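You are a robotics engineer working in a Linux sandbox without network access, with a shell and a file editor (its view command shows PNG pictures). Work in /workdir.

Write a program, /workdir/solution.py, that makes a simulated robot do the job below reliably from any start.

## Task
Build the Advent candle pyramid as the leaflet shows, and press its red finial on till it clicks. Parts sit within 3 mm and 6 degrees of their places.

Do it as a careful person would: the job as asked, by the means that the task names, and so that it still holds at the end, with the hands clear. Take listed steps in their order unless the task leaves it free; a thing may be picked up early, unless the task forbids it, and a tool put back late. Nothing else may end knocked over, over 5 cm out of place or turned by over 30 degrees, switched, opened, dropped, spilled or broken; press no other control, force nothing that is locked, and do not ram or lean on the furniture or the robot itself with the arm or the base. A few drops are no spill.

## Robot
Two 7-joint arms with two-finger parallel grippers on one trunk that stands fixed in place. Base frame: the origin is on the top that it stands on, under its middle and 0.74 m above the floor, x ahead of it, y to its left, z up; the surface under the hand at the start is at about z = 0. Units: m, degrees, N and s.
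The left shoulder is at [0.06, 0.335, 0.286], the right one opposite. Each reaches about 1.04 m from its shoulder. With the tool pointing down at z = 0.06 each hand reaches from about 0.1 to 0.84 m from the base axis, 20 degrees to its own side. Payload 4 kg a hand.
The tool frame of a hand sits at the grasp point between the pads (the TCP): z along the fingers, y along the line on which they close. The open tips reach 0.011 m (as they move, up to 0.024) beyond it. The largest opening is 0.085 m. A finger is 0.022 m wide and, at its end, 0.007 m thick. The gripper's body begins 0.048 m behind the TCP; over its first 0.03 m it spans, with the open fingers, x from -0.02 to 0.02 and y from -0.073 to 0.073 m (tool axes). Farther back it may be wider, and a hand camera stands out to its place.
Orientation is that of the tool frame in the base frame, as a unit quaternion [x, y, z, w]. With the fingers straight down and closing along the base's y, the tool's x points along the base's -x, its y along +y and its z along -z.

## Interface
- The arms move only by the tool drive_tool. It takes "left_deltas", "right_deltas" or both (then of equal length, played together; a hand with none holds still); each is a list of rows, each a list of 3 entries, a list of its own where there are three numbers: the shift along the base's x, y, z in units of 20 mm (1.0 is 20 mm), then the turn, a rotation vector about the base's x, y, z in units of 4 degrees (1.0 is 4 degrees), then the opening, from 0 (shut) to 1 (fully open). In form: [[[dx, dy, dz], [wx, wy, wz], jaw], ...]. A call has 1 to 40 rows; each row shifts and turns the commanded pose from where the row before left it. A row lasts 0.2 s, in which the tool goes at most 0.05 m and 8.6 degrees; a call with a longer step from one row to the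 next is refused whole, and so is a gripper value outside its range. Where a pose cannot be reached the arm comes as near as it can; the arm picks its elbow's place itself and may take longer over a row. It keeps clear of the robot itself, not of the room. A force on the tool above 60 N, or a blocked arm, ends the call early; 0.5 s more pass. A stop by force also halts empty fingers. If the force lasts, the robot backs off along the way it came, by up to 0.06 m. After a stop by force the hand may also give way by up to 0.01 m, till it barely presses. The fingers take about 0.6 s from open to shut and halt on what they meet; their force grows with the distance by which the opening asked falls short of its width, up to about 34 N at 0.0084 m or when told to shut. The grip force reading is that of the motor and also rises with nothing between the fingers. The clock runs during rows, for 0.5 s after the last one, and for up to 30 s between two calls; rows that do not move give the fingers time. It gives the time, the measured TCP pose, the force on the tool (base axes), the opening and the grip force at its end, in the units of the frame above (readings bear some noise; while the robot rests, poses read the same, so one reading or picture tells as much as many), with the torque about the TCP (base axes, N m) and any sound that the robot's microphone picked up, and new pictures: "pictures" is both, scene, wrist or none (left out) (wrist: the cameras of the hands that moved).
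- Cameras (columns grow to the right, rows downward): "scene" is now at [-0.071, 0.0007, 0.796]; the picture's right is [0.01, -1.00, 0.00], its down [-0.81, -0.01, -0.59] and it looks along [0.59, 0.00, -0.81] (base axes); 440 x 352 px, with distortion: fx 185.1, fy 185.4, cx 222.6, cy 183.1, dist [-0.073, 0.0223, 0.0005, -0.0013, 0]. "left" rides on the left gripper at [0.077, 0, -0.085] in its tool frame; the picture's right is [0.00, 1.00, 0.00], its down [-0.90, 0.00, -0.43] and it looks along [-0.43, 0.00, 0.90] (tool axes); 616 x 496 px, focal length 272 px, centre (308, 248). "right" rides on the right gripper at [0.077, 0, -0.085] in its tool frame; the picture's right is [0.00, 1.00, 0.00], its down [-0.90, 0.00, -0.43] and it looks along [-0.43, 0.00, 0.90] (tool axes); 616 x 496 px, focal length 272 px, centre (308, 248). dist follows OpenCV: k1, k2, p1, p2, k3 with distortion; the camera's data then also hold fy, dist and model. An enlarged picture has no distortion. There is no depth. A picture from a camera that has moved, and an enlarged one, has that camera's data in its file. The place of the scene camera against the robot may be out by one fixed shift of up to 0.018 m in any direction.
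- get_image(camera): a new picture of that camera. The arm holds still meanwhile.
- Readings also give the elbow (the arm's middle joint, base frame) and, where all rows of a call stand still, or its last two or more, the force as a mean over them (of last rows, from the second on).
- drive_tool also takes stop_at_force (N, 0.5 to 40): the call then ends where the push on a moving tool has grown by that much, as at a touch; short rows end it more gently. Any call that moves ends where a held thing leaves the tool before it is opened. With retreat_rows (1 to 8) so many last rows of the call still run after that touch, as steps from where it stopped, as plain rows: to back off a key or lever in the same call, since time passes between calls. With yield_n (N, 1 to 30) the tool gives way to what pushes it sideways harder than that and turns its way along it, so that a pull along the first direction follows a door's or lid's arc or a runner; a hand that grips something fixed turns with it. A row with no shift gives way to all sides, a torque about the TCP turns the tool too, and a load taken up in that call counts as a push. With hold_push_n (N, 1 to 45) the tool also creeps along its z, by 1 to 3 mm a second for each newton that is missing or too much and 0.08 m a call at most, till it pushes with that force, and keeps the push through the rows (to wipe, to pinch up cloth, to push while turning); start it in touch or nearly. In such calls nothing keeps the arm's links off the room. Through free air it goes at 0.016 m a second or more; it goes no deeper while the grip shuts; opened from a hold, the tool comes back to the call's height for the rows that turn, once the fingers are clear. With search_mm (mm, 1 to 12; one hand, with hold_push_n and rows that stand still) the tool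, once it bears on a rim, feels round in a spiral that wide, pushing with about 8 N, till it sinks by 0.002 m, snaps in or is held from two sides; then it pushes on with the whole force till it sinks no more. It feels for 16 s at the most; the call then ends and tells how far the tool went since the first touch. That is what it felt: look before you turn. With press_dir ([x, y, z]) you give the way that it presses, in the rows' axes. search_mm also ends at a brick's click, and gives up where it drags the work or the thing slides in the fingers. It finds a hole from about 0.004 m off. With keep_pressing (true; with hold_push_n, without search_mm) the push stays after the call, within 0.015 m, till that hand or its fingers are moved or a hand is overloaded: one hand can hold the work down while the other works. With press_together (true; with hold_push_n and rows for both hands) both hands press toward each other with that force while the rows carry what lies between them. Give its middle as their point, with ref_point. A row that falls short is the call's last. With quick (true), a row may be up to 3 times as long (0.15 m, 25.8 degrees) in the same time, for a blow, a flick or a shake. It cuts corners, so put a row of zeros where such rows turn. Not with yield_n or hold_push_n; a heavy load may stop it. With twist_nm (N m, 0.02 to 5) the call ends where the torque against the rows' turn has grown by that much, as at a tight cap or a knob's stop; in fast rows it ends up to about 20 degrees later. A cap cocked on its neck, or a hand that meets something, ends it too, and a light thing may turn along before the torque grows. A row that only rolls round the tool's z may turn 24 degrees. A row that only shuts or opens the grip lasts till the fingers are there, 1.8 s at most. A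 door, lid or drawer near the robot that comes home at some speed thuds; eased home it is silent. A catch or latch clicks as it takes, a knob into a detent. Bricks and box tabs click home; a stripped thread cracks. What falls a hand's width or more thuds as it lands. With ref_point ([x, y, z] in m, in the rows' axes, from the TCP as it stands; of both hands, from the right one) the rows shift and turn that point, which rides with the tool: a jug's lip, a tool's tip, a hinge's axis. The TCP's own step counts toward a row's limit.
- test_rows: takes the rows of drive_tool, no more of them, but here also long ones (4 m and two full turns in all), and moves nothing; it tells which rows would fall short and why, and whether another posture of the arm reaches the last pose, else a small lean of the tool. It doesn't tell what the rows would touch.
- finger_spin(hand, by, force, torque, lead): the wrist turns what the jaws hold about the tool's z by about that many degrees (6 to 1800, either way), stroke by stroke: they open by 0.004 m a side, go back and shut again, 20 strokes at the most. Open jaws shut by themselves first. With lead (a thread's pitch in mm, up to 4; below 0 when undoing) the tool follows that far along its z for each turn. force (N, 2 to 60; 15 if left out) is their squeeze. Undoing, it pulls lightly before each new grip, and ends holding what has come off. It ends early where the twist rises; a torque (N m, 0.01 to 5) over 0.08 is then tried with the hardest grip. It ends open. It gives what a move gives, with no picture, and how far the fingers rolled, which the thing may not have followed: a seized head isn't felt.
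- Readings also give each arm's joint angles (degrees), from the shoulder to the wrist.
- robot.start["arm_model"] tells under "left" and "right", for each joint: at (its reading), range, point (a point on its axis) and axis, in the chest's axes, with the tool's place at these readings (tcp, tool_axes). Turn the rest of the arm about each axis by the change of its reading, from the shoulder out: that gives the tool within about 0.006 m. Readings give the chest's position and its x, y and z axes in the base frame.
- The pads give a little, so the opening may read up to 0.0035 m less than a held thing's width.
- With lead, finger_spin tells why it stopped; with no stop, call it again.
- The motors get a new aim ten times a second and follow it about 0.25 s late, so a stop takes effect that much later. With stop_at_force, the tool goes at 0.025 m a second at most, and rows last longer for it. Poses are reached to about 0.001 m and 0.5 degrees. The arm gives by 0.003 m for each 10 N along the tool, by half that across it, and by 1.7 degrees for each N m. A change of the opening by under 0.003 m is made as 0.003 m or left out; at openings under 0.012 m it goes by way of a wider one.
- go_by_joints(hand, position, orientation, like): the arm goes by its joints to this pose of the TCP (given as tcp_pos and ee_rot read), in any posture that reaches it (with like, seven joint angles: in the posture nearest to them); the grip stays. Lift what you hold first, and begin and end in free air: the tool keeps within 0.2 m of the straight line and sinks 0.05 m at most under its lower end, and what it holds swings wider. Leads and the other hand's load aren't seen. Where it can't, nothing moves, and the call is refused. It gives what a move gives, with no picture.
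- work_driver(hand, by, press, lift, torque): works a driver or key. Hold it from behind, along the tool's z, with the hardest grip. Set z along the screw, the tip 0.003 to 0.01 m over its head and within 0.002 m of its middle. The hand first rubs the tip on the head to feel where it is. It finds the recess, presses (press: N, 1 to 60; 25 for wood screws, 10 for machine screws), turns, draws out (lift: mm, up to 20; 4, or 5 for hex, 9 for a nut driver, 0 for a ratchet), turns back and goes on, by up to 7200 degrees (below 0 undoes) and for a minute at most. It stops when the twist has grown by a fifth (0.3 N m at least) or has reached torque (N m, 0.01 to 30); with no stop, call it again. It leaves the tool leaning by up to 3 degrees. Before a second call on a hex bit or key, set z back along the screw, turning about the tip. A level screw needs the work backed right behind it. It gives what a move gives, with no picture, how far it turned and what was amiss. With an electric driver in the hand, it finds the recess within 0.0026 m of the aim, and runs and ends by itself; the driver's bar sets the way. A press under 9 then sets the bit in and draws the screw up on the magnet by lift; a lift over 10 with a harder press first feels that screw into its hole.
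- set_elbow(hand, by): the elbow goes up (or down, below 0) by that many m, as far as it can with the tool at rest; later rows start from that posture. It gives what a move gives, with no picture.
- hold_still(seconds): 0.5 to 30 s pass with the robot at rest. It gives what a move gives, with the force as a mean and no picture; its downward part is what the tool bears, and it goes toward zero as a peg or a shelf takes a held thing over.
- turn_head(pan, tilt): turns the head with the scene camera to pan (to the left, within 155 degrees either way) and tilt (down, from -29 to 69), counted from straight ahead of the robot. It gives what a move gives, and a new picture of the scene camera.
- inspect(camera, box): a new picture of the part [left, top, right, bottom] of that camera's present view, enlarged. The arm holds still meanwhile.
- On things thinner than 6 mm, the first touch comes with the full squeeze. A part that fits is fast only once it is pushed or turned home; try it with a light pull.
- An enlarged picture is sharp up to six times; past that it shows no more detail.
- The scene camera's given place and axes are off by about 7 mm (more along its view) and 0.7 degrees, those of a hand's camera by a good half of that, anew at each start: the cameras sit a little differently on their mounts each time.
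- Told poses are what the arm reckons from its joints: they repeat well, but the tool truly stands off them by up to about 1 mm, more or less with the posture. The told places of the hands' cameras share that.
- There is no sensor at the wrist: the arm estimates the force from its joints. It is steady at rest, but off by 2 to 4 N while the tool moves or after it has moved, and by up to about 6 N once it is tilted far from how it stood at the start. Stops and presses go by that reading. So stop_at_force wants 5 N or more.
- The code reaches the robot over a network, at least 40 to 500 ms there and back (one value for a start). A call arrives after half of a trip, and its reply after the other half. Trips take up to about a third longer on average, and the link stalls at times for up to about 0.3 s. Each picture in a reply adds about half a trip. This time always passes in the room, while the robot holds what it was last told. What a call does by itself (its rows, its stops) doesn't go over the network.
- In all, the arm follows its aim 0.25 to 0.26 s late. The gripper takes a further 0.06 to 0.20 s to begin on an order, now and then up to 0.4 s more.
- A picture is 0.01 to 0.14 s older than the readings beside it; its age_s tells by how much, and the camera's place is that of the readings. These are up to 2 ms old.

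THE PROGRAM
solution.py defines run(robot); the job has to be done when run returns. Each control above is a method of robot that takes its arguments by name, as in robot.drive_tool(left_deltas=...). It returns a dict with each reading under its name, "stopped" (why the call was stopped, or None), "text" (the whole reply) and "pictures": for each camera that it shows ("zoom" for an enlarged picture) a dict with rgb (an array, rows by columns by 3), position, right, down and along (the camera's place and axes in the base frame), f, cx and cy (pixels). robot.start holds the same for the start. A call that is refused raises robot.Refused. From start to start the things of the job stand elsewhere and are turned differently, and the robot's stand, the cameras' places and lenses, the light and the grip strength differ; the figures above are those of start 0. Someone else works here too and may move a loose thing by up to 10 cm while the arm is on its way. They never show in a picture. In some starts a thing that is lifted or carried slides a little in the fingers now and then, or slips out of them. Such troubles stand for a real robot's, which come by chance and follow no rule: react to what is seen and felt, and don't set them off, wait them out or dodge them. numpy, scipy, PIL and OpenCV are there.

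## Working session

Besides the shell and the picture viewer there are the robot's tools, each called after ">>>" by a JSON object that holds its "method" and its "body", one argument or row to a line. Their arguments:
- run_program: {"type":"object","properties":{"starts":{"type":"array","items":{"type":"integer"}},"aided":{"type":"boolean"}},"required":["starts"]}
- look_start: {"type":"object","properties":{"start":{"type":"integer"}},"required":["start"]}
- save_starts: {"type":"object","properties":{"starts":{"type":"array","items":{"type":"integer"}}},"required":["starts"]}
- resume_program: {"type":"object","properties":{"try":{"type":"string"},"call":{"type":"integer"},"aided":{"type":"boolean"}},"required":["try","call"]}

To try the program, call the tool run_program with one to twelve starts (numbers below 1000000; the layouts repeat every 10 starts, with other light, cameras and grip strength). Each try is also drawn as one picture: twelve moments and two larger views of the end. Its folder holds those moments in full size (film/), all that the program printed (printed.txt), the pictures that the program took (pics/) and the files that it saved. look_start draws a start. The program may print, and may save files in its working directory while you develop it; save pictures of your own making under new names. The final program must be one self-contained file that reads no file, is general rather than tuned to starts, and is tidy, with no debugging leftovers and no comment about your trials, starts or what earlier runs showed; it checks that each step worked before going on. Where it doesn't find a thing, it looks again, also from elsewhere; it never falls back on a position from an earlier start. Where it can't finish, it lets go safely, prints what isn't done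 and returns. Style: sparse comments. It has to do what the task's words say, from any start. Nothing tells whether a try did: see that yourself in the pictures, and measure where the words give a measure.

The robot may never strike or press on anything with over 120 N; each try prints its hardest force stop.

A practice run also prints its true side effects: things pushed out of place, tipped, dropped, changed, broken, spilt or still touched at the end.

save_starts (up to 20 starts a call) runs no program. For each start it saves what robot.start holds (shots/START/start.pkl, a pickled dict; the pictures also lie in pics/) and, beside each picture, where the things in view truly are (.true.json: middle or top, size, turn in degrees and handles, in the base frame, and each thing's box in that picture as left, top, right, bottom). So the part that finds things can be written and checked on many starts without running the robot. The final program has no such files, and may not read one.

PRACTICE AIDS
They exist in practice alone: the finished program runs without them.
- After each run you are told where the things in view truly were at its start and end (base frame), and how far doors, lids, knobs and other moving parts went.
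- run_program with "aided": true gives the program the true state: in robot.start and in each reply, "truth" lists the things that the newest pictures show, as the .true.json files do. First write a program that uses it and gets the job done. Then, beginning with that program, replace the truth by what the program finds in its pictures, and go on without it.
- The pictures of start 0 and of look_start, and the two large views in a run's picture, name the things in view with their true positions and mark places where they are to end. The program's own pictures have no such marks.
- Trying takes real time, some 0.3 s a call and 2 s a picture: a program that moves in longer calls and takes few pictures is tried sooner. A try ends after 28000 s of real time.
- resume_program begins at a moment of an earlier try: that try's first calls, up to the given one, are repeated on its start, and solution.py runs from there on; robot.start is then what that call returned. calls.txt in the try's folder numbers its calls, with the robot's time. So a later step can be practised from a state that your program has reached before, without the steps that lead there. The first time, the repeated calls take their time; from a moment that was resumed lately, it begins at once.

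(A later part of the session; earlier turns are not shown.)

>>> {"method": "run_program", "body": {
  "starts": [612,613,614,615,616,617,618,619,620,621,622,623]
}}

```text
start 612: the program ran to its end; ended at 1919 s after 830 calls; force stops 0; side effects: none; picture: runs/032_start612/film.png
truly, at the start (base frame, m): pyramid base middle [0.55, -0.014, 0.01], turned 83.0 degrees; pyramid turntable middle [0.464, -0.332, 0.026], turned 91.0 degrees; carol singer middle [0.609, -0.382, 0.037], turned 91.0 degrees; carol singer middle [0.609, -0.33, 0.037], turned 91.0 degrees; carol singer middle [0.608, -0.278, 0.037], turned 91.0 degrees; turned pillar middle [0.374, -0.385, 0.076], turned 91.0 degrees; brass candle holder middle [0.554, -0.383, 0.02], turned 91.0 degrees; turned pillar middle [0.374, -0.333, 0.076], turned 91.0 degrees; brass candle holder middle [0.554, -0.331, 0.02], turned 91.0 degrees; turned pillar middle [0.373, -0.281, 0.076], turned 91.0 degrees; brass candle holder middle [0.553, -0.279, 0.02], turned 91.0 degrees; turned pillar middle [0.372, -0.229, 0.076], turned 91.0 degrees; brass candle holder middle [0.552, -0.227, 0.02], turned 91.0 degrees; pyramid shaft middle [0.462, -0.228, 0.085], turned 91.0 degrees; red pyramid candle middle [0.35, 0.21, 0.038], turned 90.0 degrees; red pyramid candle middle [0.405, 0.21, 0.038], turned 90.0 degrees
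truly, at the end (base frame, m): pyramid base middle [0.55, -0.015, 0.01], turned 83.0 degrees; pyramid turntable middle [0.55, -0.015, 0.03], turned 83.0 degrees; carol singer middle [0.531, -0.04, 0.052], turned -37.0 degrees; carol singer middle [0.538, 0.014, 0.052], turned -157.0 degrees; carol singer middle [0.582, -0.018, 0.052], turned 83.0 degrees; turned pillar middle [0.542, -0.083, 0.08], turned 86.0 degrees; brass candle holder middle [0.487, -0.065, 0.024], turned 84.0 degrees; turned pillar middle [0.483, -0.007, 0.08], turned 129.0 degrees; brass candle holder middle [0.6, -0.078, 0.024], turned 85.0 degrees; turned pillar middle [0.618, -0.023, 0.08], turned 129.0 degrees; brass candle holder middle [0.501, 0.048, 0.024], turned 37.0 degrees; turned pillar middle [0.558, 0.053, 0.08], turned 129.0 degrees; brass candle holder middle [0.613, 0.035, 0.024], turned 129.0 degrees; pyramid shaft middle [0.315, -0.068, 0.043], turned 132.0 degrees; red pyramid candle middle [0.6, -0.079, 0.058], turned 84.0 degrees; red pyramid candle middle [0.487, -0.065, 0.058], turned 84.0 degrees
Not done, as the fallen fan is nowhere to be seen. Still to be set: fan, finial

start 613: the program ran to its end; ended at 2633 s after 1015 calls; force stops 0; side effects: none; picture: runs/032_start613/film.png
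truly, at the start (base frame, m): pyramid base middle [0.519, -0.049, 0.01], turned 93.0 degrees; pyramid turntable middle [0.461, -0.346, 0.026], turned 86.0 degrees; carol singer middle [0.603, -0.407, 0.037], turned 86.0 degrees; carol singer middle [0.606, -0.355, 0.037], turned 86.0 degrees; carol singer middle [0.609, -0.303, 0.037], turned 86.0 degrees; turned pillar middle [0.368, -0.392, 0.076], turned 86.0 degrees; brass candle holder middle [0.548, -0.403, 0.02], turned 86.0 degrees; turned pillar middle [0.372, -0.34, 0.076], turned 86.0 degrees; brass candle holder middle [0.551, -0.351, 0.02], turned 86.0 degrees; turned pillar middle [0.375, -0.288, 0.076], turned 86.0 degrees; brass candle holder middle [0.554, -0.299, 0.02], turned 86.0 degrees; turned pillar middle [0.378, -0.236, 0.076], turned 86.0 degrees; brass candle holder middle [0.558, -0.248, 0.02], turned 86.0 degrees; pyramid shaft middle [0.468, -0.242, 0.085], turned 86.0 degrees; red pyramid candle middle [0.35, 0.2, 0.038], turned 91.0 degrees; red pyramid candle middle [0.405, 0.201, 0.038], turned 91.0 degrees
truly, at the end (base frame, m): pyramid base middle [0.519, -0.049, 0.01], turned 93.0 degrees; pyramid turntable middle [0.518, -0.049, 0.03], turned 93.0 degrees; carol singer middle [0.504, -0.077, 0.052], turned -27.0 degrees; carol singer middle [0.501, -0.022, 0.052], turned -146.0 degrees; turned pillar middle [0.523, -0.117, 0.08], turned 90.0 degrees; brass candle holder middle [0.466, -0.109, 0.024], turned 90.0 degrees; turned pillar middle [0.451, -0.053, 0.08], turned 46.0 degrees; brass candle holder middle [0.578, -0.103, 0.024], turned 135.0 degrees; brass candle holder middle [0.459, 0.004, 0.024], turned 135.0 degrees; turned pillar middle [0.515, 0.019, 0.08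], turned 45.0 degrees; brass candle holder middle [0.572, 0.011, 0.024], turned 135.0 degrees; pyramid shaft middle [0.518, -0.049, 0.12], turned 89.0 degrees; red pyramid candle middle [0.466, -0.108, 0.058], turned 95.0 degrees; red pyramid candle middle [0.459, 0.004, 0.058], turned 95.0 degrees; pyramid cross piece middle [0.518, -0.049, 0.145], turned 93.0 degrees; fan wheel middle [0.404, 0.341, 0.03], turned 125.0 degrees
Not done, as the fallen shaft is nowhere to be seen. Still to be set: shaft, cross, fan, finial

start 614: the program ran to its end; ended at 2017 s after 772 calls; force stops 0; side effects: none; picture: runs/032_start614/film.png
truly, at the start (base frame, m): pyramid base middle [0.506, -0.035, 0.01], turned 75.0 degrees; pyramid turntable middle [0.457, -0.336, 0.026], turned 92.0 degrees; carol singer middle [0.604, -0.383, 0.037], turned 92.0 degrees; carol singer middle [0.602, -0.331, 0.037], turned 92.0 degrees; carol singer middle [0.6, -0.279, 0.037], turned 92.0 degrees; turned pillar middle [0.369, -0.391, 0.076], turned 92.0 degrees; brass candle holder middle [0.549, -0.385, 0.02], turned 92.0 degrees; turned pillar middle [0.367, -0.339, 0.076], turned 92.0 degrees; brass candle holder middle [0.547, -0.333, 0.02], turned 92.0 degrees; turned pillar middle [0.365, -0.287, 0.076], turned 92.0 degrees; brass candle holder middle [0.545, -0.281, 0.02], turned 92.0 degrees; turned pillar middle [0.364, -0.235, 0.076], turned 92.0 degrees; brass candle holder middle [0.544, -0.229, 0.02], turned 92.0 degrees; pyramid shaft middle [0.454, -0.232, 0.085], turned 92.0 degrees; red pyramid candle middle [0.351, 0.197, 0.038], turned 93.0 degrees; red pyramid candle middle [0.406, 0.2, 0.038], turned 93.0 degrees
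truly, at the end (base frame, m): pyramid base middle [0.506, -0.035, 0.01], turned 75.0 degrees; pyramid turntable middle [0.506, -0.035, 0.03], turned 76.0 degrees; carol singer middle [0.484, -0.058, 0.052], turned -41.0 degrees; carol singer middle [0.497, -0.004, 0.052], turned -164.0 degrees; carol singer middle [0.537, -0.042, 0.052], turned 76.0 degrees; turned pillar middle [0.488, -0.101, 0.08], turned 92.0 degrees; brass candle holder middle [0.437, -0.075, 0.024], turned 92.0 degrees; turned pillar middle [0.44, -0.018, 0.08], turned 138.0 degrees; brass candle holder middle [0.546, -0.104, 0.024], turned 91.0 degrees; turned pillar middle [0.572, -0.052, 0.08], turned 138.0 degrees; brass candle holder middle [0.465, 0.034, 0.024], turned 93.0 degrees; turned pillar middle [0.523, 0.031, 0.08], turned 138.0 degrees; brass candle holder middle [0.575, 0.005, 0.024], turned 93.0 degrees; pyramid shaft middle [0.506, -0.035, 0.12], turned 99.0 degrees; red pyramid candle middle [0.436, -0.076, 0.058], turned 94.0 degrees; red pyramid candle middle [0.465, 0.034, 0.058], turned 94.0 degrees
Not done, as the fallen shaft is nowhere to be seen. Still to be set: shaft, cross, fan, finial

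start 615: the program ran to its end; ended at 1719 s after 714 calls; force stops 0; side effects: none; picture: runs/032_start615/film.png
truly, at the start (base frame, m): pyramid base middle [0.525, -0.052, 0.01], turned 71.0 degrees; pyramid turntable middle [0.444, -0.336, 0.026], turned 89.0 degrees; carol singer middle [0.588, -0.39, 0.037], turned 89.0 degrees; carol singer middle [0.589, -0.338, 0.037], turned 89.0 degrees; carol singer middle [0.589, -0.286, 0.037], turned 89.0 degrees; turned pillar middle [0.353, -0.387, 0.076], turned 89.0 degrees; brass candle holder middle [0.533, -0.389, 0.02], turned 89.0 degrees; turned pillar middle [0.354, -0.335, 0.076], turned 89.0 degrees; brass candle holder middle [0.534, -0.337, 0.02], turned 89.0 degrees; turned pillar middle [0.354, -0.283, 0.076], turned 89.0 degrees; brass candle holder middle [0.534, -0.285, 0.02], turned 89.0 degrees; turned pillar middle [0.355, -0.231, 0.076], turned 89.0 degrees; brass candle holder middle [0.535, -0.233, 0.02], turned 89.0 degrees; pyramid shaft middle [0.445, -0.232, 0.085], turned 89.0 degrees; red pyramid candle middle [0.355, 0.198, 0.038], turned 95.0 degrees; red pyramid candle middle [0.41, 0.202, 0.038], turned 95.0 degrees
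truly, at the end (base frame, m): pyramid base middle [0.525, -0.052, 0.01], turned 71.0 degrees; pyramid turntable middle [0.525, -0.052, 0.03], turned 71.0 degrees; carol singer middle [0.501, -0.073, 0.052], turned -46.0 degrees; carol singer middle [0.555, -0.062, 0.052], turned 72.0 degrees; turned pillar middle [0.503, -0.116, 0.08], turned 86.0 degrees; brass candle holder middle [0.453, -0.087, 0.024], turned 86.0 degrees; turned pillar middle [0.461, -0.03, 0.08], turned 41.0 degrees; brass candle holder middle [0.56, -0.124, 0.024], turned 86.0 degrees; turned pillar middle [0.589, -0.074, 0.08], turned 40.0 degrees; brass candle holder middle [0.49, 0.02, 0.024], turned 86.0 degrees; turned pillar middle [0.547, 0.012, 0.08], turned 146.0 degrees; brass candle holder middle [0.597, -0.016, 0.024], turned 86.0 degrees; pyramid shaft middle [0.525, -0.052, 0.12], turned 86.0 degrees; red pyramid candle middle [0.56, -0.124, 0.058], turned 93.0 degrees; red pyramid candle middle [0.454, -0.087, 0.058], turned 91.0 degrees; red pyramid candle middle [0.49, 0.02, 0.058], turned 93.0 degrees
Not done, as there were too many troubles. Still to be set: fan, finial

start 616: the program ran to its end; ended at 2231 s after 909 calls; force stops 0; side effects: none; picture: runs/032_start616/film.png
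truly, at the start (base frame, m): pyramid base middle [0.534, -0.034, 0.01], turned 79.0 degrees; pyramid turntable middle [0.474, -0.33, 0.026], turned 89.0 degrees; carol singer middle [0.619, -0.383, 0.037], turned 89.0 degrees; carol singer middle [0.619, -0.331, 0.037], turned 89.0 degrees; carol singer middle [0.62, -0.279, 0.037], turned 89.0 degrees; turned pillar middle [0.384, -0.381, 0.076], turned 89.0 degrees; brass candle holder middle [0.564, -0.383, 0.02], turned 89.0 degrees; turned pillar middle [0.384, -0.329, 0.076], turned 89.0 degrees; brass candle holder middle [0.564, -0.331, 0.02], turned 89.0 degrees; turned pillar middle [0.385, -0.277, 0.076], turned 89.0 degrees; brass candle holder middle [0.565, -0.279, 0.02], turned 89.0 degrees; turned pillar middle [0.385, -0.225, 0.076], turned 89.0 degrees; brass candle holder middle [0.565, -0.227, 0.02], turned 89.0 degrees; pyramid shaft middle [0.475, -0.226, 0.085], turned 89.0 degrees; red pyramid candle middle [0.35, 0.21, 0.038], turned 90.0 degrees; red pyramid candle middle [0.405, 0.21, 0.038], turned 90.0 degrees
truly, at the end (base frame, m): pyramid base middle [0.534, -0.034, 0.01], turned 79.0 degrees; pyramid turntable middle [0.535, -0.034, 0.03], turned 79.0 degrees; carol singer middle [0.514, -0.058, 0.052], turned -40.0 degrees; carol singer middle [0.524, -0.004, 0.052], turned -160.0 degrees; carol singer middle [0.566, -0.04, 0.052], turned 80.0 degrees; turned pillar middle [0.522, -0.101, 0.08], turned 87.0 degrees; brass candle holder middle [0.468, -0.079, 0.024], turned 90.0 degrees; turned pillar middle [0.468, -0.021, 0.08], turned 67.0 degrees; brass candle holder middle [0.579, -0.1, 0.024], turned 94.0 degrees; turned pillar middle [0.601, -0.047, 0.08], turned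 49.0 degrees; brass candle holder middle [0.49, 0.032, 0.024], turned 94.0 degrees; turned pillar middle [0.548, 0.033, 0.08], turned 139.0 degrees; brass candle holder middle [0.601, 0.01, 0.024], turned 139.0 degrees; pyramid shaft middle [0.534, -0.034, 0.12], turned 93.0 degrees; red pyramid candle middle [0.579, -0.1, 0.058], turned 94.0 degrees; red pyramid candle middle [0.468, -0.079, 0.058], turned 93.0 degrees
Not done, as the fingers cannot get at the fallen cross. Still to be set: cross, fan, finial

start 617: the program ran to its end; ended at 1814 s after 769 calls; force stops 0; side effects: none; picture: runs/032_start617/film.png
truly, at the start (base frame, m): pyramid base middle [0.496, -0.018, 0.01], turned 99.0 degrees; pyramid turntable middle [0.454, -0.345, 0.026], turned 88.0 degrees; carol singer middle [0.597, -0.401, 0.037], turned 88.0 degrees; carol singer middle [0.599, -0.349, 0.037], turned 88.0 degrees; carol singer middle [0.601, -0.297, 0.037], turned 88.0 degrees; turned pillar middle [0.362, -0.394, 0.076], turned 88.0 degrees; brass candle holder middle [0.542, -0.4, 0.02], turned 88.0 degrees; turned pillar middle [0.364, -0.342, 0.076], turned 88.0 degrees; brass candle holder middle [0.544, -0.348, 0.02], turned 88.0 degrees; turned pillar middle [0.366, -0.29, 0.076], turned 88.0 degrees; brass candle holder middle [0.546, -0.296, 0.02], turned 88.0 degrees; turned pillar middle [0.367, -0.238, 0.076], turned 88.0 degrees; brass candle holder middle [0.547, -0.244, 0.02], turned 88.0 degrees; pyramid shaft middle [0.457, -0.241, 0.085], turned 88.0 degrees; red pyramid candle middle [0.35, 0.21, 0.038], turned 90.0 degrees; red pyramid candle middle [0.405, 0.21, 0.038], turned 90.0 degrees
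truly, at the end (base frame, m): pyramid base middle [0.496, -0.018, 0.01], turned 99.0 degrees; pyramid turntable middle [0.496, -0.018, 0.03], turned 100.0 degrees; carol singer middle [0.485, -0.048, 0.052], turned -20.0 degrees; carol singer middle [0.476, 0.006, 0.052], turned -141.0 degrees; carol singer middle [0.527, -0.013, 0.052], turned 100.0 degrees; turned pillar middle [0.507, -0.086, 0.08], turned 83.0 degrees; brass candle holder middle [0.449, -0.083, 0.024], turned 82.0 degrees; turned pillar middle [0.429, -0.029, 0.08], turned -92.0 degrees; brass candle holder middle [0.56, -0.065, 0.024], turned 71.0 degrees; turned pillar middle [0.563, -0.007, 0.08], turned 38.0 degrees; brass candle holder middle [0.431, 0.028, 0.024], turned 77.0 degrees; turned pillar middle [0.485, 0.049, 0.08], turned 38.0 degrees; brass candle holder middle [0.543, 0.046, 0.024], turned 128.0 degrees; pyramid shaft middle [0.496, -0.018, 0.12], turned 73.0 degrees; red pyramid candle middle [0.449, -0.083, 0.058], turned 82.0 degrees; red pyramid candle middle [0.431, 0.028, 0.058], turned 71.0 degrees
Not done, as the fallen fan is nowhere to be seen. Still to be set: fan, finial

start 618: the program ran to its end; ended at 1320 s after 782 calls; force stops 0; side effects: none; picture: runs/032_start618/film.png
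truly, at the start (base frame, m): pyramid base middle [0.496, -0.029, 0.01], turned 65.0 degrees; pyramid turntable middle [0.453, -0.343, 0.026], turned 83.0 degrees; carol singer middle [0.591, -0.412, 0.037], turned 83.0 degrees; carol singer middle [0.597, -0.36, 0.037], turned 83.0 degrees; carol singer middle [0.603, -0.308, 0.037], turned 83.0 degrees; turned pillar middle [0.358, -0.384, 0.076], turned 83.0 degrees; brass candle holder middle [0.537, -0.405, 0.02], turned 83.0 degrees; turned pillar middle [0.364, -0.333, 0.076], turned 83.0 degrees; brass candle holder middle [0.543, -0.354, 0.02], turned 83.0 degrees; turned pillar middle [0.37, -0.281, 0.076], turned 83.0 degrees; brass candle holder middle [0.549, -0.302, 0.02], turned 83.0 degrees; turned pillar middle [0.376, -0.229, 0.076], turned 83.0 degrees; brass candle holder middle [0.555, -0.25, 0.02], turned 83.0 degrees; pyramid shaft middle [0.465, -0.24, 0.085], turned 83.0 degrees; red pyramid candle middle [0.35, 0.21, 0.038], turned 90.0 degrees; red pyramid candle middle [0.405, 0.21, 0.038], turned 90.0 degrees
truly, at the end (base frame, m): pyramid base middle [0.496, -0.029, 0.01], turned 65.0 degrees; pyramid turntable middle [0.496, -0.028, 0.03], turned 64.0 degrees; carol singer middle [0.469, -0.046, 0.052], turned -69.0 degrees; carol singer middle [0.494, 0.004, 0.052], turned -169.0 degrees; carol singer middle [0.524, -0.042, 0.052], turned 65.0 degrees; turned pillar middle [0.467, -0.091, 0.08], turned 88.0 degrees; brass candle holder middle [0.42, -0.056, 0.024], turned 88.0 degrees; turned pillar middle [0.435, 0.0, 0.08], turned 44.0 degrees; brass candle holder middle [0.523, -0.105, 0.024], turned 88.0 degrees; turned pillar middle [0.557, -0.058, 0.08], turned 44.0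 degrees; brass candle holder middle [0.469, 0.046, 0.024], turned 134.0 degrees; turned pillar middle [0.525, 0.033, 0.08], turned 45.0 degrees; brass candle holder middle [0.571, -0.002, 0.024], turned 134.0 degrees; pyramid shaft middle [0.496, -0.028, 0.12], turned 88.0 degrees; red pyramid candle middle [0.523, -0.105, 0.058], turned 95.0 degrees; red pyramid candle middle [0.42, -0.056, 0.058], turned 95.0 degrees
Done: the pyramid stands and its finial has clicked.

start 619: the program ran to its end; ended at 3328 s after 1441 calls; force stops 0; side effects: none; picture: runs/032_start619/film.png
truly, at the start (base frame, m): pyramid base middle [0.507, -0.025, 0.01], turned 81.0 degrees; pyramid turntable middle [0.445, -0.336, 0.026], turned 90.0 degrees; carol singer middle [0.59, -0.388, 0.037], turned 90.0 degrees; carol singer middle [0.59, -0.336, 0.037], turned 90.0 degrees; carol singer middle [0.59, -0.284, 0.037], turned 90.0 degrees; turned pillar middle [0.355, -0.388, 0.076], turned 90.0 degrees; brass candle holder middle [0.535, -0.388, 0.02], turned 90.0 degrees; turned pillar middle [0.355, -0.336, 0.076], turned 90.0 degrees; brass candle holder middle [0.535, -0.336, 0.02], turned 90.0 degrees; turned pillar middle [0.355, -0.284, 0.076], turned 90.0 degrees; brass candle holder middle [0.535, -0.284, 0.02], turned 90.0 degrees; turned pillar middle [0.355, -0.232, 0.076], turned 90.0 degrees; brass candle holder middle [0.535, -0.232, 0.02], turned 90.0 degrees; pyramid shaft middle [0.445, -0.232, 0.085], turned 90.0 degrees; red pyramid candle middle [0.35, 0.213, 0.038], turned 93.0 degrees; red pyramid candle middle [0.405, 0.215, 0.038], turned 93.0 degrees
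truly, at the end (base frame, m): pyramid base middle [0.507, -0.025, 0.01], turned 81.0 degrees; pyramid turntable middle [0.507, -0.025, 0.03], turned 82.0 degrees; carol singer middle [0.488, -0.05, 0.052], turned -40.0 degrees; carol singer middle [0.495, 0.005, 0.052], turned -157.0 degrees; turned pillar middle [0.497, -0.093, 0.08], turned 109.0 degrees; brass candle holder middle [0.443, -0.072, 0.024], turned 95.0 degrees; turned pillar middle [0.44, -0.014, 0.08], turned 51.0 degrees; brass candle holder middle [0.46, 0.039, 0.024], turned 96.0 degrees; turned pillar middle [0.518, 0.042, 0.08], turned -100.0 degrees; red pyramid candle middle [0.443, -0.073, 0.058], turned 99.0 degrees; red pyramid candle middle [0.46, 0.039, 0.058], turned 87.0 degrees; pyramid cross piece middle [0.507, -0.025, 0.145], turned 171.0 degrees; fan wheel middle [0.508, -0.024, 0.177], turned 10.0 degrees; red finial middle [0.508, -0.024, 0.205], turned 102.0 degrees; fan board middle [0.465, 0.318, 0.018], turned 93.0 degrees; figure board middle [0.47, -0.31, 0.008], turned 90.0 degrees
Done: the pyramid stands and its finial has clicked.

start 620: the program ran to its end; ended at 2162 s after 1180 calls; force stops 0; side effects: none; picture: runs/032_start620/film.png
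truly, at the start (base frame, m): pyramid base middle [0.544, -0.033, 0.01], turned 76.0 degrees; pyramid turntable middle [0.45, -0.333, 0.026], turned 89.0 degrees; carol singer middle [0.594, -0.389, 0.037], turned 89.0 degrees; carol singer middle [0.595, -0.337, 0.037], turned 89.0 degrees; carol singer middle [0.597, -0.285, 0.037], turned 89.0 degrees; turned pillar middle [0.359, -0.383, 0.076], turned 89.0 degrees; brass candle holder middle [0.539, -0.388, 0.02], turned 89.0 degrees; turned pillar middle [0.36, -0.331, 0.076], turned 89.0 degrees; brass candle holder middle [0.54, -0.336, 0.02], turned 89.0 degrees; turned pillar middle [0.362, -0.279, 0.076], turned 89.0 degrees; brass candle holder middle [0.542, -0.284, 0.02], turned 89.0 degrees; turned pillar middle [0.363, -0.227, 0.076], turned 89.0 degrees; brass candle holder middle [0.543, -0.232, 0.02], turned 89.0 degrees; pyramid shaft middle [0.453, -0.229, 0.085], turned 89.0 degrees; red pyramid candle middle [0.35, 0.21, 0.038], turned 90.0 degrees; red pyramid candle middle [0.405, 0.21, 0.038], turned 90.0 degrees
truly, at the end (base frame, m): pyramid base middle [0.544, -0.033, 0.01], turned 76.0 degrees; pyramid turntable middle [0.544, -0.033, 0.03], turned 77.0 degrees; carol singer middle [0.522, -0.057, 0.052], turned -43.0 degrees; carol singer middle [0.535, -0.003, 0.052], turned -162.0 degrees; turned pillar middle [0.527, -0.099, 0.08], turned 60.0 degrees; brass candle holder middle [0.475, -0.075, 0.024], turned 90.0 degrees; turned pillar middle [0.478, -0.017, 0.08], turned 46.0 degrees; brass candle holder middle [0.585, -0.102, 0.024], turned 90.0 degrees; turned pillar middle [0.61, -0.05, 0.08], turned 46.0 degrees; brass candle holder middle [0.503, 0.036, 0.024],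 turned 90.0 degrees; turned pillar middle [0.561, 0.033, 0.08], turned 16.0 degrees; brass candle holder middle [0.613, 0.008, 0.024], turned 138.0 degrees; pyramid shaft middle [0.544, -0.033, 0.12], turned 94.0 degrees; red pyramid candle middle [0.475, -0.075, 0.058], turned 92.0 degrees; red pyramid candle middle [0.503, 0.036, 0.058], turned 92.0 degrees; pyramid cross piece middle [0.544, -0.034, 0.145], turned 76.0 degrees
Done: the pyramid stands and its finial has clicked.

start 621: the program ran to its end; ended at 1467 s after 828 calls; force stops 0; side effects: none; picture: runs/032_start621/film.png
truly, at the start (base frame, m): pyramid base middle [0.556, -0.052, 0.01], turned 96.0 degrees; pyramid turntable middle [0.445, -0.336, 0.026], turned 90.0 degrees; carol singer middle [0.59, -0.388, 0.037], turned 90.0 degrees; carol singer middle [0.59, -0.336, 0.037], turned 90.0 degrees; carol singer middle [0.59, -0.284, 0.037], turned 90.0 degrees; turned pillar middle [0.355, -0.388, 0.076], turned 90.0 degrees; brass candle holder middle [0.535, -0.388, 0.02], turned 90.0 degrees; turned pillar middle [0.355, -0.336, 0.076], turned 90.0 degrees; brass candle holder middle [0.535, -0.336, 0.02], turned 90.0 degrees; turned pillar middle [0.355, -0.284, 0.076], turned 90.0 degrees; brass candle holder middle [0.535, -0.284, 0.02], turned 90.0 degrees; turned pillar middle [0.355, -0.232, 0.076], turned 90.0 degrees; brass candle holder middle [0.535, -0.232, 0.02], turned 90.0 degrees; pyramid shaft middle [0.445, -0.232, 0.085], turned 90.0 degrees; red pyramid candle middle [0.353, 0.199, 0.038], turned 93.0 degrees; red pyramid candle middle [0.408, 0.202, 0.038], turned 93.0 degrees
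truly, at the end (base frame, m): pyramid base middle [0.556, -0.052, 0.01], turned 96.0 degrees; pyramid turntable middle [0.557, -0.052, 0.03], turned 97.0 degrees; carol singer middle [0.544, -0.081, 0.052], turned -22.0 degrees; carol singer middle [0.538, -0.027, 0.052], turned -143.0 degrees; carol singer middle [0.588, -0.048, 0.052], turned 96.0 degrees; turned pillar middle [0.564, -0.12, 0.08], turned 102.0 degrees; brass candle holder middle [0.507, -0.115, 0.024], turned 97.0 degrees; turned pillar middle [0.489, -0.06, 0.08], turned 141.0 degrees; brass candle holder middle [0.619, -0.102, 0.024], turned 96.0 degrees; turned pillar middle [0.624, -0.045, 0.08], turned 51.0 degrees; brass candle holder middle [0.494, -0.002, 0.024], turned 96.0 degrees; turned pillar middle [0.55, 0.016, 0.08], turned 141.0 degrees; brass candle holder middle [0.607, 0.01, 0.024], turned 141.0 degrees; red pyramid candle middle [0.619, -0.102, 0.058], turned 99.0 degrees; red pyramid candle middle [0.507, -0.115, 0.058], turned 99.0 degrees; red pyramid candle middle [0.494, -0.003, 0.058], turned 99.0 degrees
Done: the pyramid stands and its finial has clicked.

start 622: the program ran to its end; ended at 2582 s after 994 calls; force stops 0; side effects: none; picture: runs/032_start622/film.png
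truly, at the start (base frame, m): pyramid base middle [0.55, -0.014, 0.01], turned 83.0 degrees; pyramid turntable middle [0.464, -0.332, 0.026], turned 91.0 degrees; carol singer middle [0.609, -0.382, 0.037], turned 91.0 degrees; carol singer middle [0.609, -0.33, 0.037], turned 91.0 degrees; carol singer middle [0.608, -0.278, 0.037], turned 91.0 degrees; turned pillar middle [0.374, -0.385, 0.076], turned 91.0 degrees; brass candle holder middle [0.554, -0.383, 0.02], turned 91.0 degrees; turned pillar middle [0.374, -0.333, 0.076], turned 91.0 degrees; brass candle holder middle [0.554, -0.331, 0.02], turned 91.0 degrees; turned pillar middle [0.373, -0.281, 0.076], turned 91.0 degrees; brass candle holder middle [0.553, -0.279, 0.02], turned 91.0 degrees; turned pillar middle [0.372, -0.229, 0.076], turned 91.0 degrees; brass candle holder middle [0.552, -0.227, 0.02], turned 91.0 degrees; pyramid shaft middle [0.462, -0.228, 0.085], turned 91.0 degrees; red pyramid candle middle [0.35, 0.21, 0.038], turned 90.0 degrees; red pyramid candle middle [0.405, 0.21, 0.038], turned 90.0 degrees
truly, at the end (base frame, m): pyramid base middle [0.55, -0.014, 0.01], turned 83.0 degrees; pyramid turntable middle [0.55, -0.014, 0.03], turned 83.0 degrees; carol singer middle [0.531, -0.04, 0.052], turned -37.0 degrees; carol singer middle [0.538, 0.015, 0.052], turned -158.0 degrees; turned pillar middle [0.542, -0.082, 0.08], turned 84.0 degrees; brass candle holder middle [0.487, -0.064, 0.024], turned 93.0 degrees; turned pillar middle [0.483, -0.006, 0.08], turned 129.0 degrees; brass candle holder middle [0.501, 0.049, 0.024], turned 94.0 degrees; turned pillar middle [0.559, 0.053, 0.08], turned 37.0 degrees; red pyramid candle middle [0.487, -0.064, 0.058], turned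 83.0 degrees; red pyramid candle middle [0.501, 0.049, 0.058], turned 74.0 degrees; pyramid cross piece middle [0.551, -0.015, 0.145], turned 83.0 degrees; fan wheel middle [0.408, 0.35, 0.03], turned 90.0 degrees; fan board middle [0.47, 0.31, 0.018], turned 90.0 degrees; figure board middle [0.488, -0.306, 0.008], turned 91.0 degrees; orange tea towel middle [0.532, 0.627, 0.021], its own corners [[0.59, 0.525, 0.001], [0.504, 0.556, 0.001], [0.442, 0.573, 0.001], [0.541, 0.737, 0.001]], 25% lying open
Not done, as the fallen shaft is nowhere to be seen. Still to be set: shaft, cross, fan, finial

start 623: the program ran to its end; ended at 2151 s after 1056 calls; force stops 0; side effects: none; picture: runs/032_start623/film.png
truly, at the start (base frame, m): pyramid base middle [0.519, -0.049, 0.01], turned 93.0 degrees; pyramid turntable middle [0.461, -0.346, 0.026], turned 86.0 degrees; carol singer middle [0.603, -0.407, 0.037], turned 86.0 degrees; carol singer middle [0.606, -0.355, 0.037], turned 86.0 degrees; carol singer middle [0.609, -0.303, 0.037], turned 86.0 degrees; turned pillar middle [0.368, -0.392, 0.076], turned 86.0 degrees; brass candle holder middle [0.548, -0.403, 0.02], turned 86.0 degrees; turned pillar middle [0.371, -0.34, 0.076], turned 86.0 degrees; brass candle holder middle [0.551, -0.352, 0.02], turned 86.0 degrees; turned pillar middle [0.375, -0.288, 0.076], turned 86.0 degrees; brass candle holder middle [0.554, -0.3, 0.02], turned 86.0 degrees; turned pillar middle [0.378, -0.237, 0.076], turned 86.0 degrees; brass candle holder middle [0.558, -0.248, 0.02], turned 86.0 degrees; pyramid shaft middle [0.468, -0.242, 0.085], turned 86.0 degrees; red pyramid candle middle [0.35, 0.2, 0.038], turned 91.0 degrees; red pyramid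 candle middle [0.405, 0.201, 0.038], turned 91.0 degrees
truly, at the end (base frame, m): pyramid base middle [0.518, -0.049, 0.01], turned 93.0 degrees; pyramid turntable middle [0.518, -0.05, 0.03], turned 94.0 degrees; carol singer middle [0.504, -0.078, 0.052], turned -26.0 degrees; carol singer middle [0.55, -0.048, 0.052], turned 91.0 degrees; carol singer middle [0.5, -0.023, 0.052], turned -147.0 degrees; turned pillar middle [0.522, -0.117, 0.08], turned 89.0 degrees; brass candle holder middle [0.465, -0.11, 0.024], turned 90.0 degrees; turned pillar middle [0.45, -0.053, 0.08], turned -132.0 degrees; brass candle holder middle [0.578, -0.103, 0.024], turned 136.0 degrees; turned pillar middle [0.586, -0.045, 0.08], turned 44.0 degrees; brass candle holder middle [0.458, 0.004, 0.024], turned 135.0 degrees; turned pillar middle [0.514, 0.019, 0.08], turned 44.0 degrees; brass candle holder middle [0.572, 0.01, 0.024], turned 136.0 degrees; pyramid shaft middle [0.518, -0.05, 0.12], turned 90.0 degrees; red pyramid candle middle [0.579, -0.103, 0.058], turned 95.0 degrees; red pyramid candle middle [0.465, -0.109, 0.058], turned 96.0 degrees
Done: the pyramid stands and its finial has clicked.
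```

```bash
cd /workdir; ls; ls dev; wc -l dev/*.py
```

```text
build.sh
clean.sh
dev
pics
runs
shots
solution.py
start0
v
ba.py
bias.py
calls.py
clean_v3c.py
core.py
drop.py
hand.py
hand_v1.py
hooks.py
j.py
job.py
job_v1.py
job_v2a.py
job_v2b.py
job_v3a.py
job_v3b.py
job_v3c.py
job_v3d.py
job_v3e.py
lib0.py
mosaic.py
plan.py
plan_drops4.py
plan_singles.py
rect.py
shapes.py
show.py
showf.py
slides.py
stats.py
story.py
t_ex.py
t_ex2.py
t_face.py
t_flip.py
t_grip3.py
t_paint.py
t_paint2.py
t_pm.py
t_roll.py
t_seek.py
t_slide.py
t_slide2.py
t_survey.py
t_sym.py
t_tray.py
t_tt.py
tile.py
tools.py
v1_full.py
    63 dev/ba.py
    21 dev/bias.py
    20 dev/calls.py
  1515 dev/clean_v3c.py
   344 dev/core.py
    43 dev/drop.py
   199 dev/hand.py
   117 dev/hand_v1.py
    29 dev/hooks.py
    10 dev/j.py
   835 dev/job.py
   273 dev/job_v1.py
   524 dev/job_v2a.py
   575 dev/job_v2b.py
   744 dev/job_v3a.py
   754 dev/job_v3b.py
   754 dev/job_v3c.py
   788 dev/job_v3d.py
   810 dev/job_v3e.py
    46 dev/lib0.py
    15 dev/mosaic.py
     4 dev/plan.py
     3 dev/plan_drops4.py
     3 dev/plan_singles.py
    27 dev/rect.py
   255 dev/shapes.py
    19 dev/show.py
     7 dev/showf.py
    17 dev/slides.py
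    25 dev/stats.py
    37 dev/story.py
    33 dev/t_ex.py
    35 dev/t_ex2.py
    17 dev/t_face.py
    13 dev/t_flip.py
    24 dev/t_grip3.py
    20 dev/t_paint.py
    21 dev/t_paint2.py
    11 dev/t_pm.py
    21 dev/t_roll.py
    14 dev/t_seek.py
    22 dev/t_slide.py
    20 dev/t_slide2.py
    13 dev/t_survey.py
    12 dev/t_sym.py
    27 dev/t_tray.py
    11 dev/t_tt.py
    14 dev/tile.py
    44 dev/tools.py
   847 dev/v1_full.py
 10095 total
```

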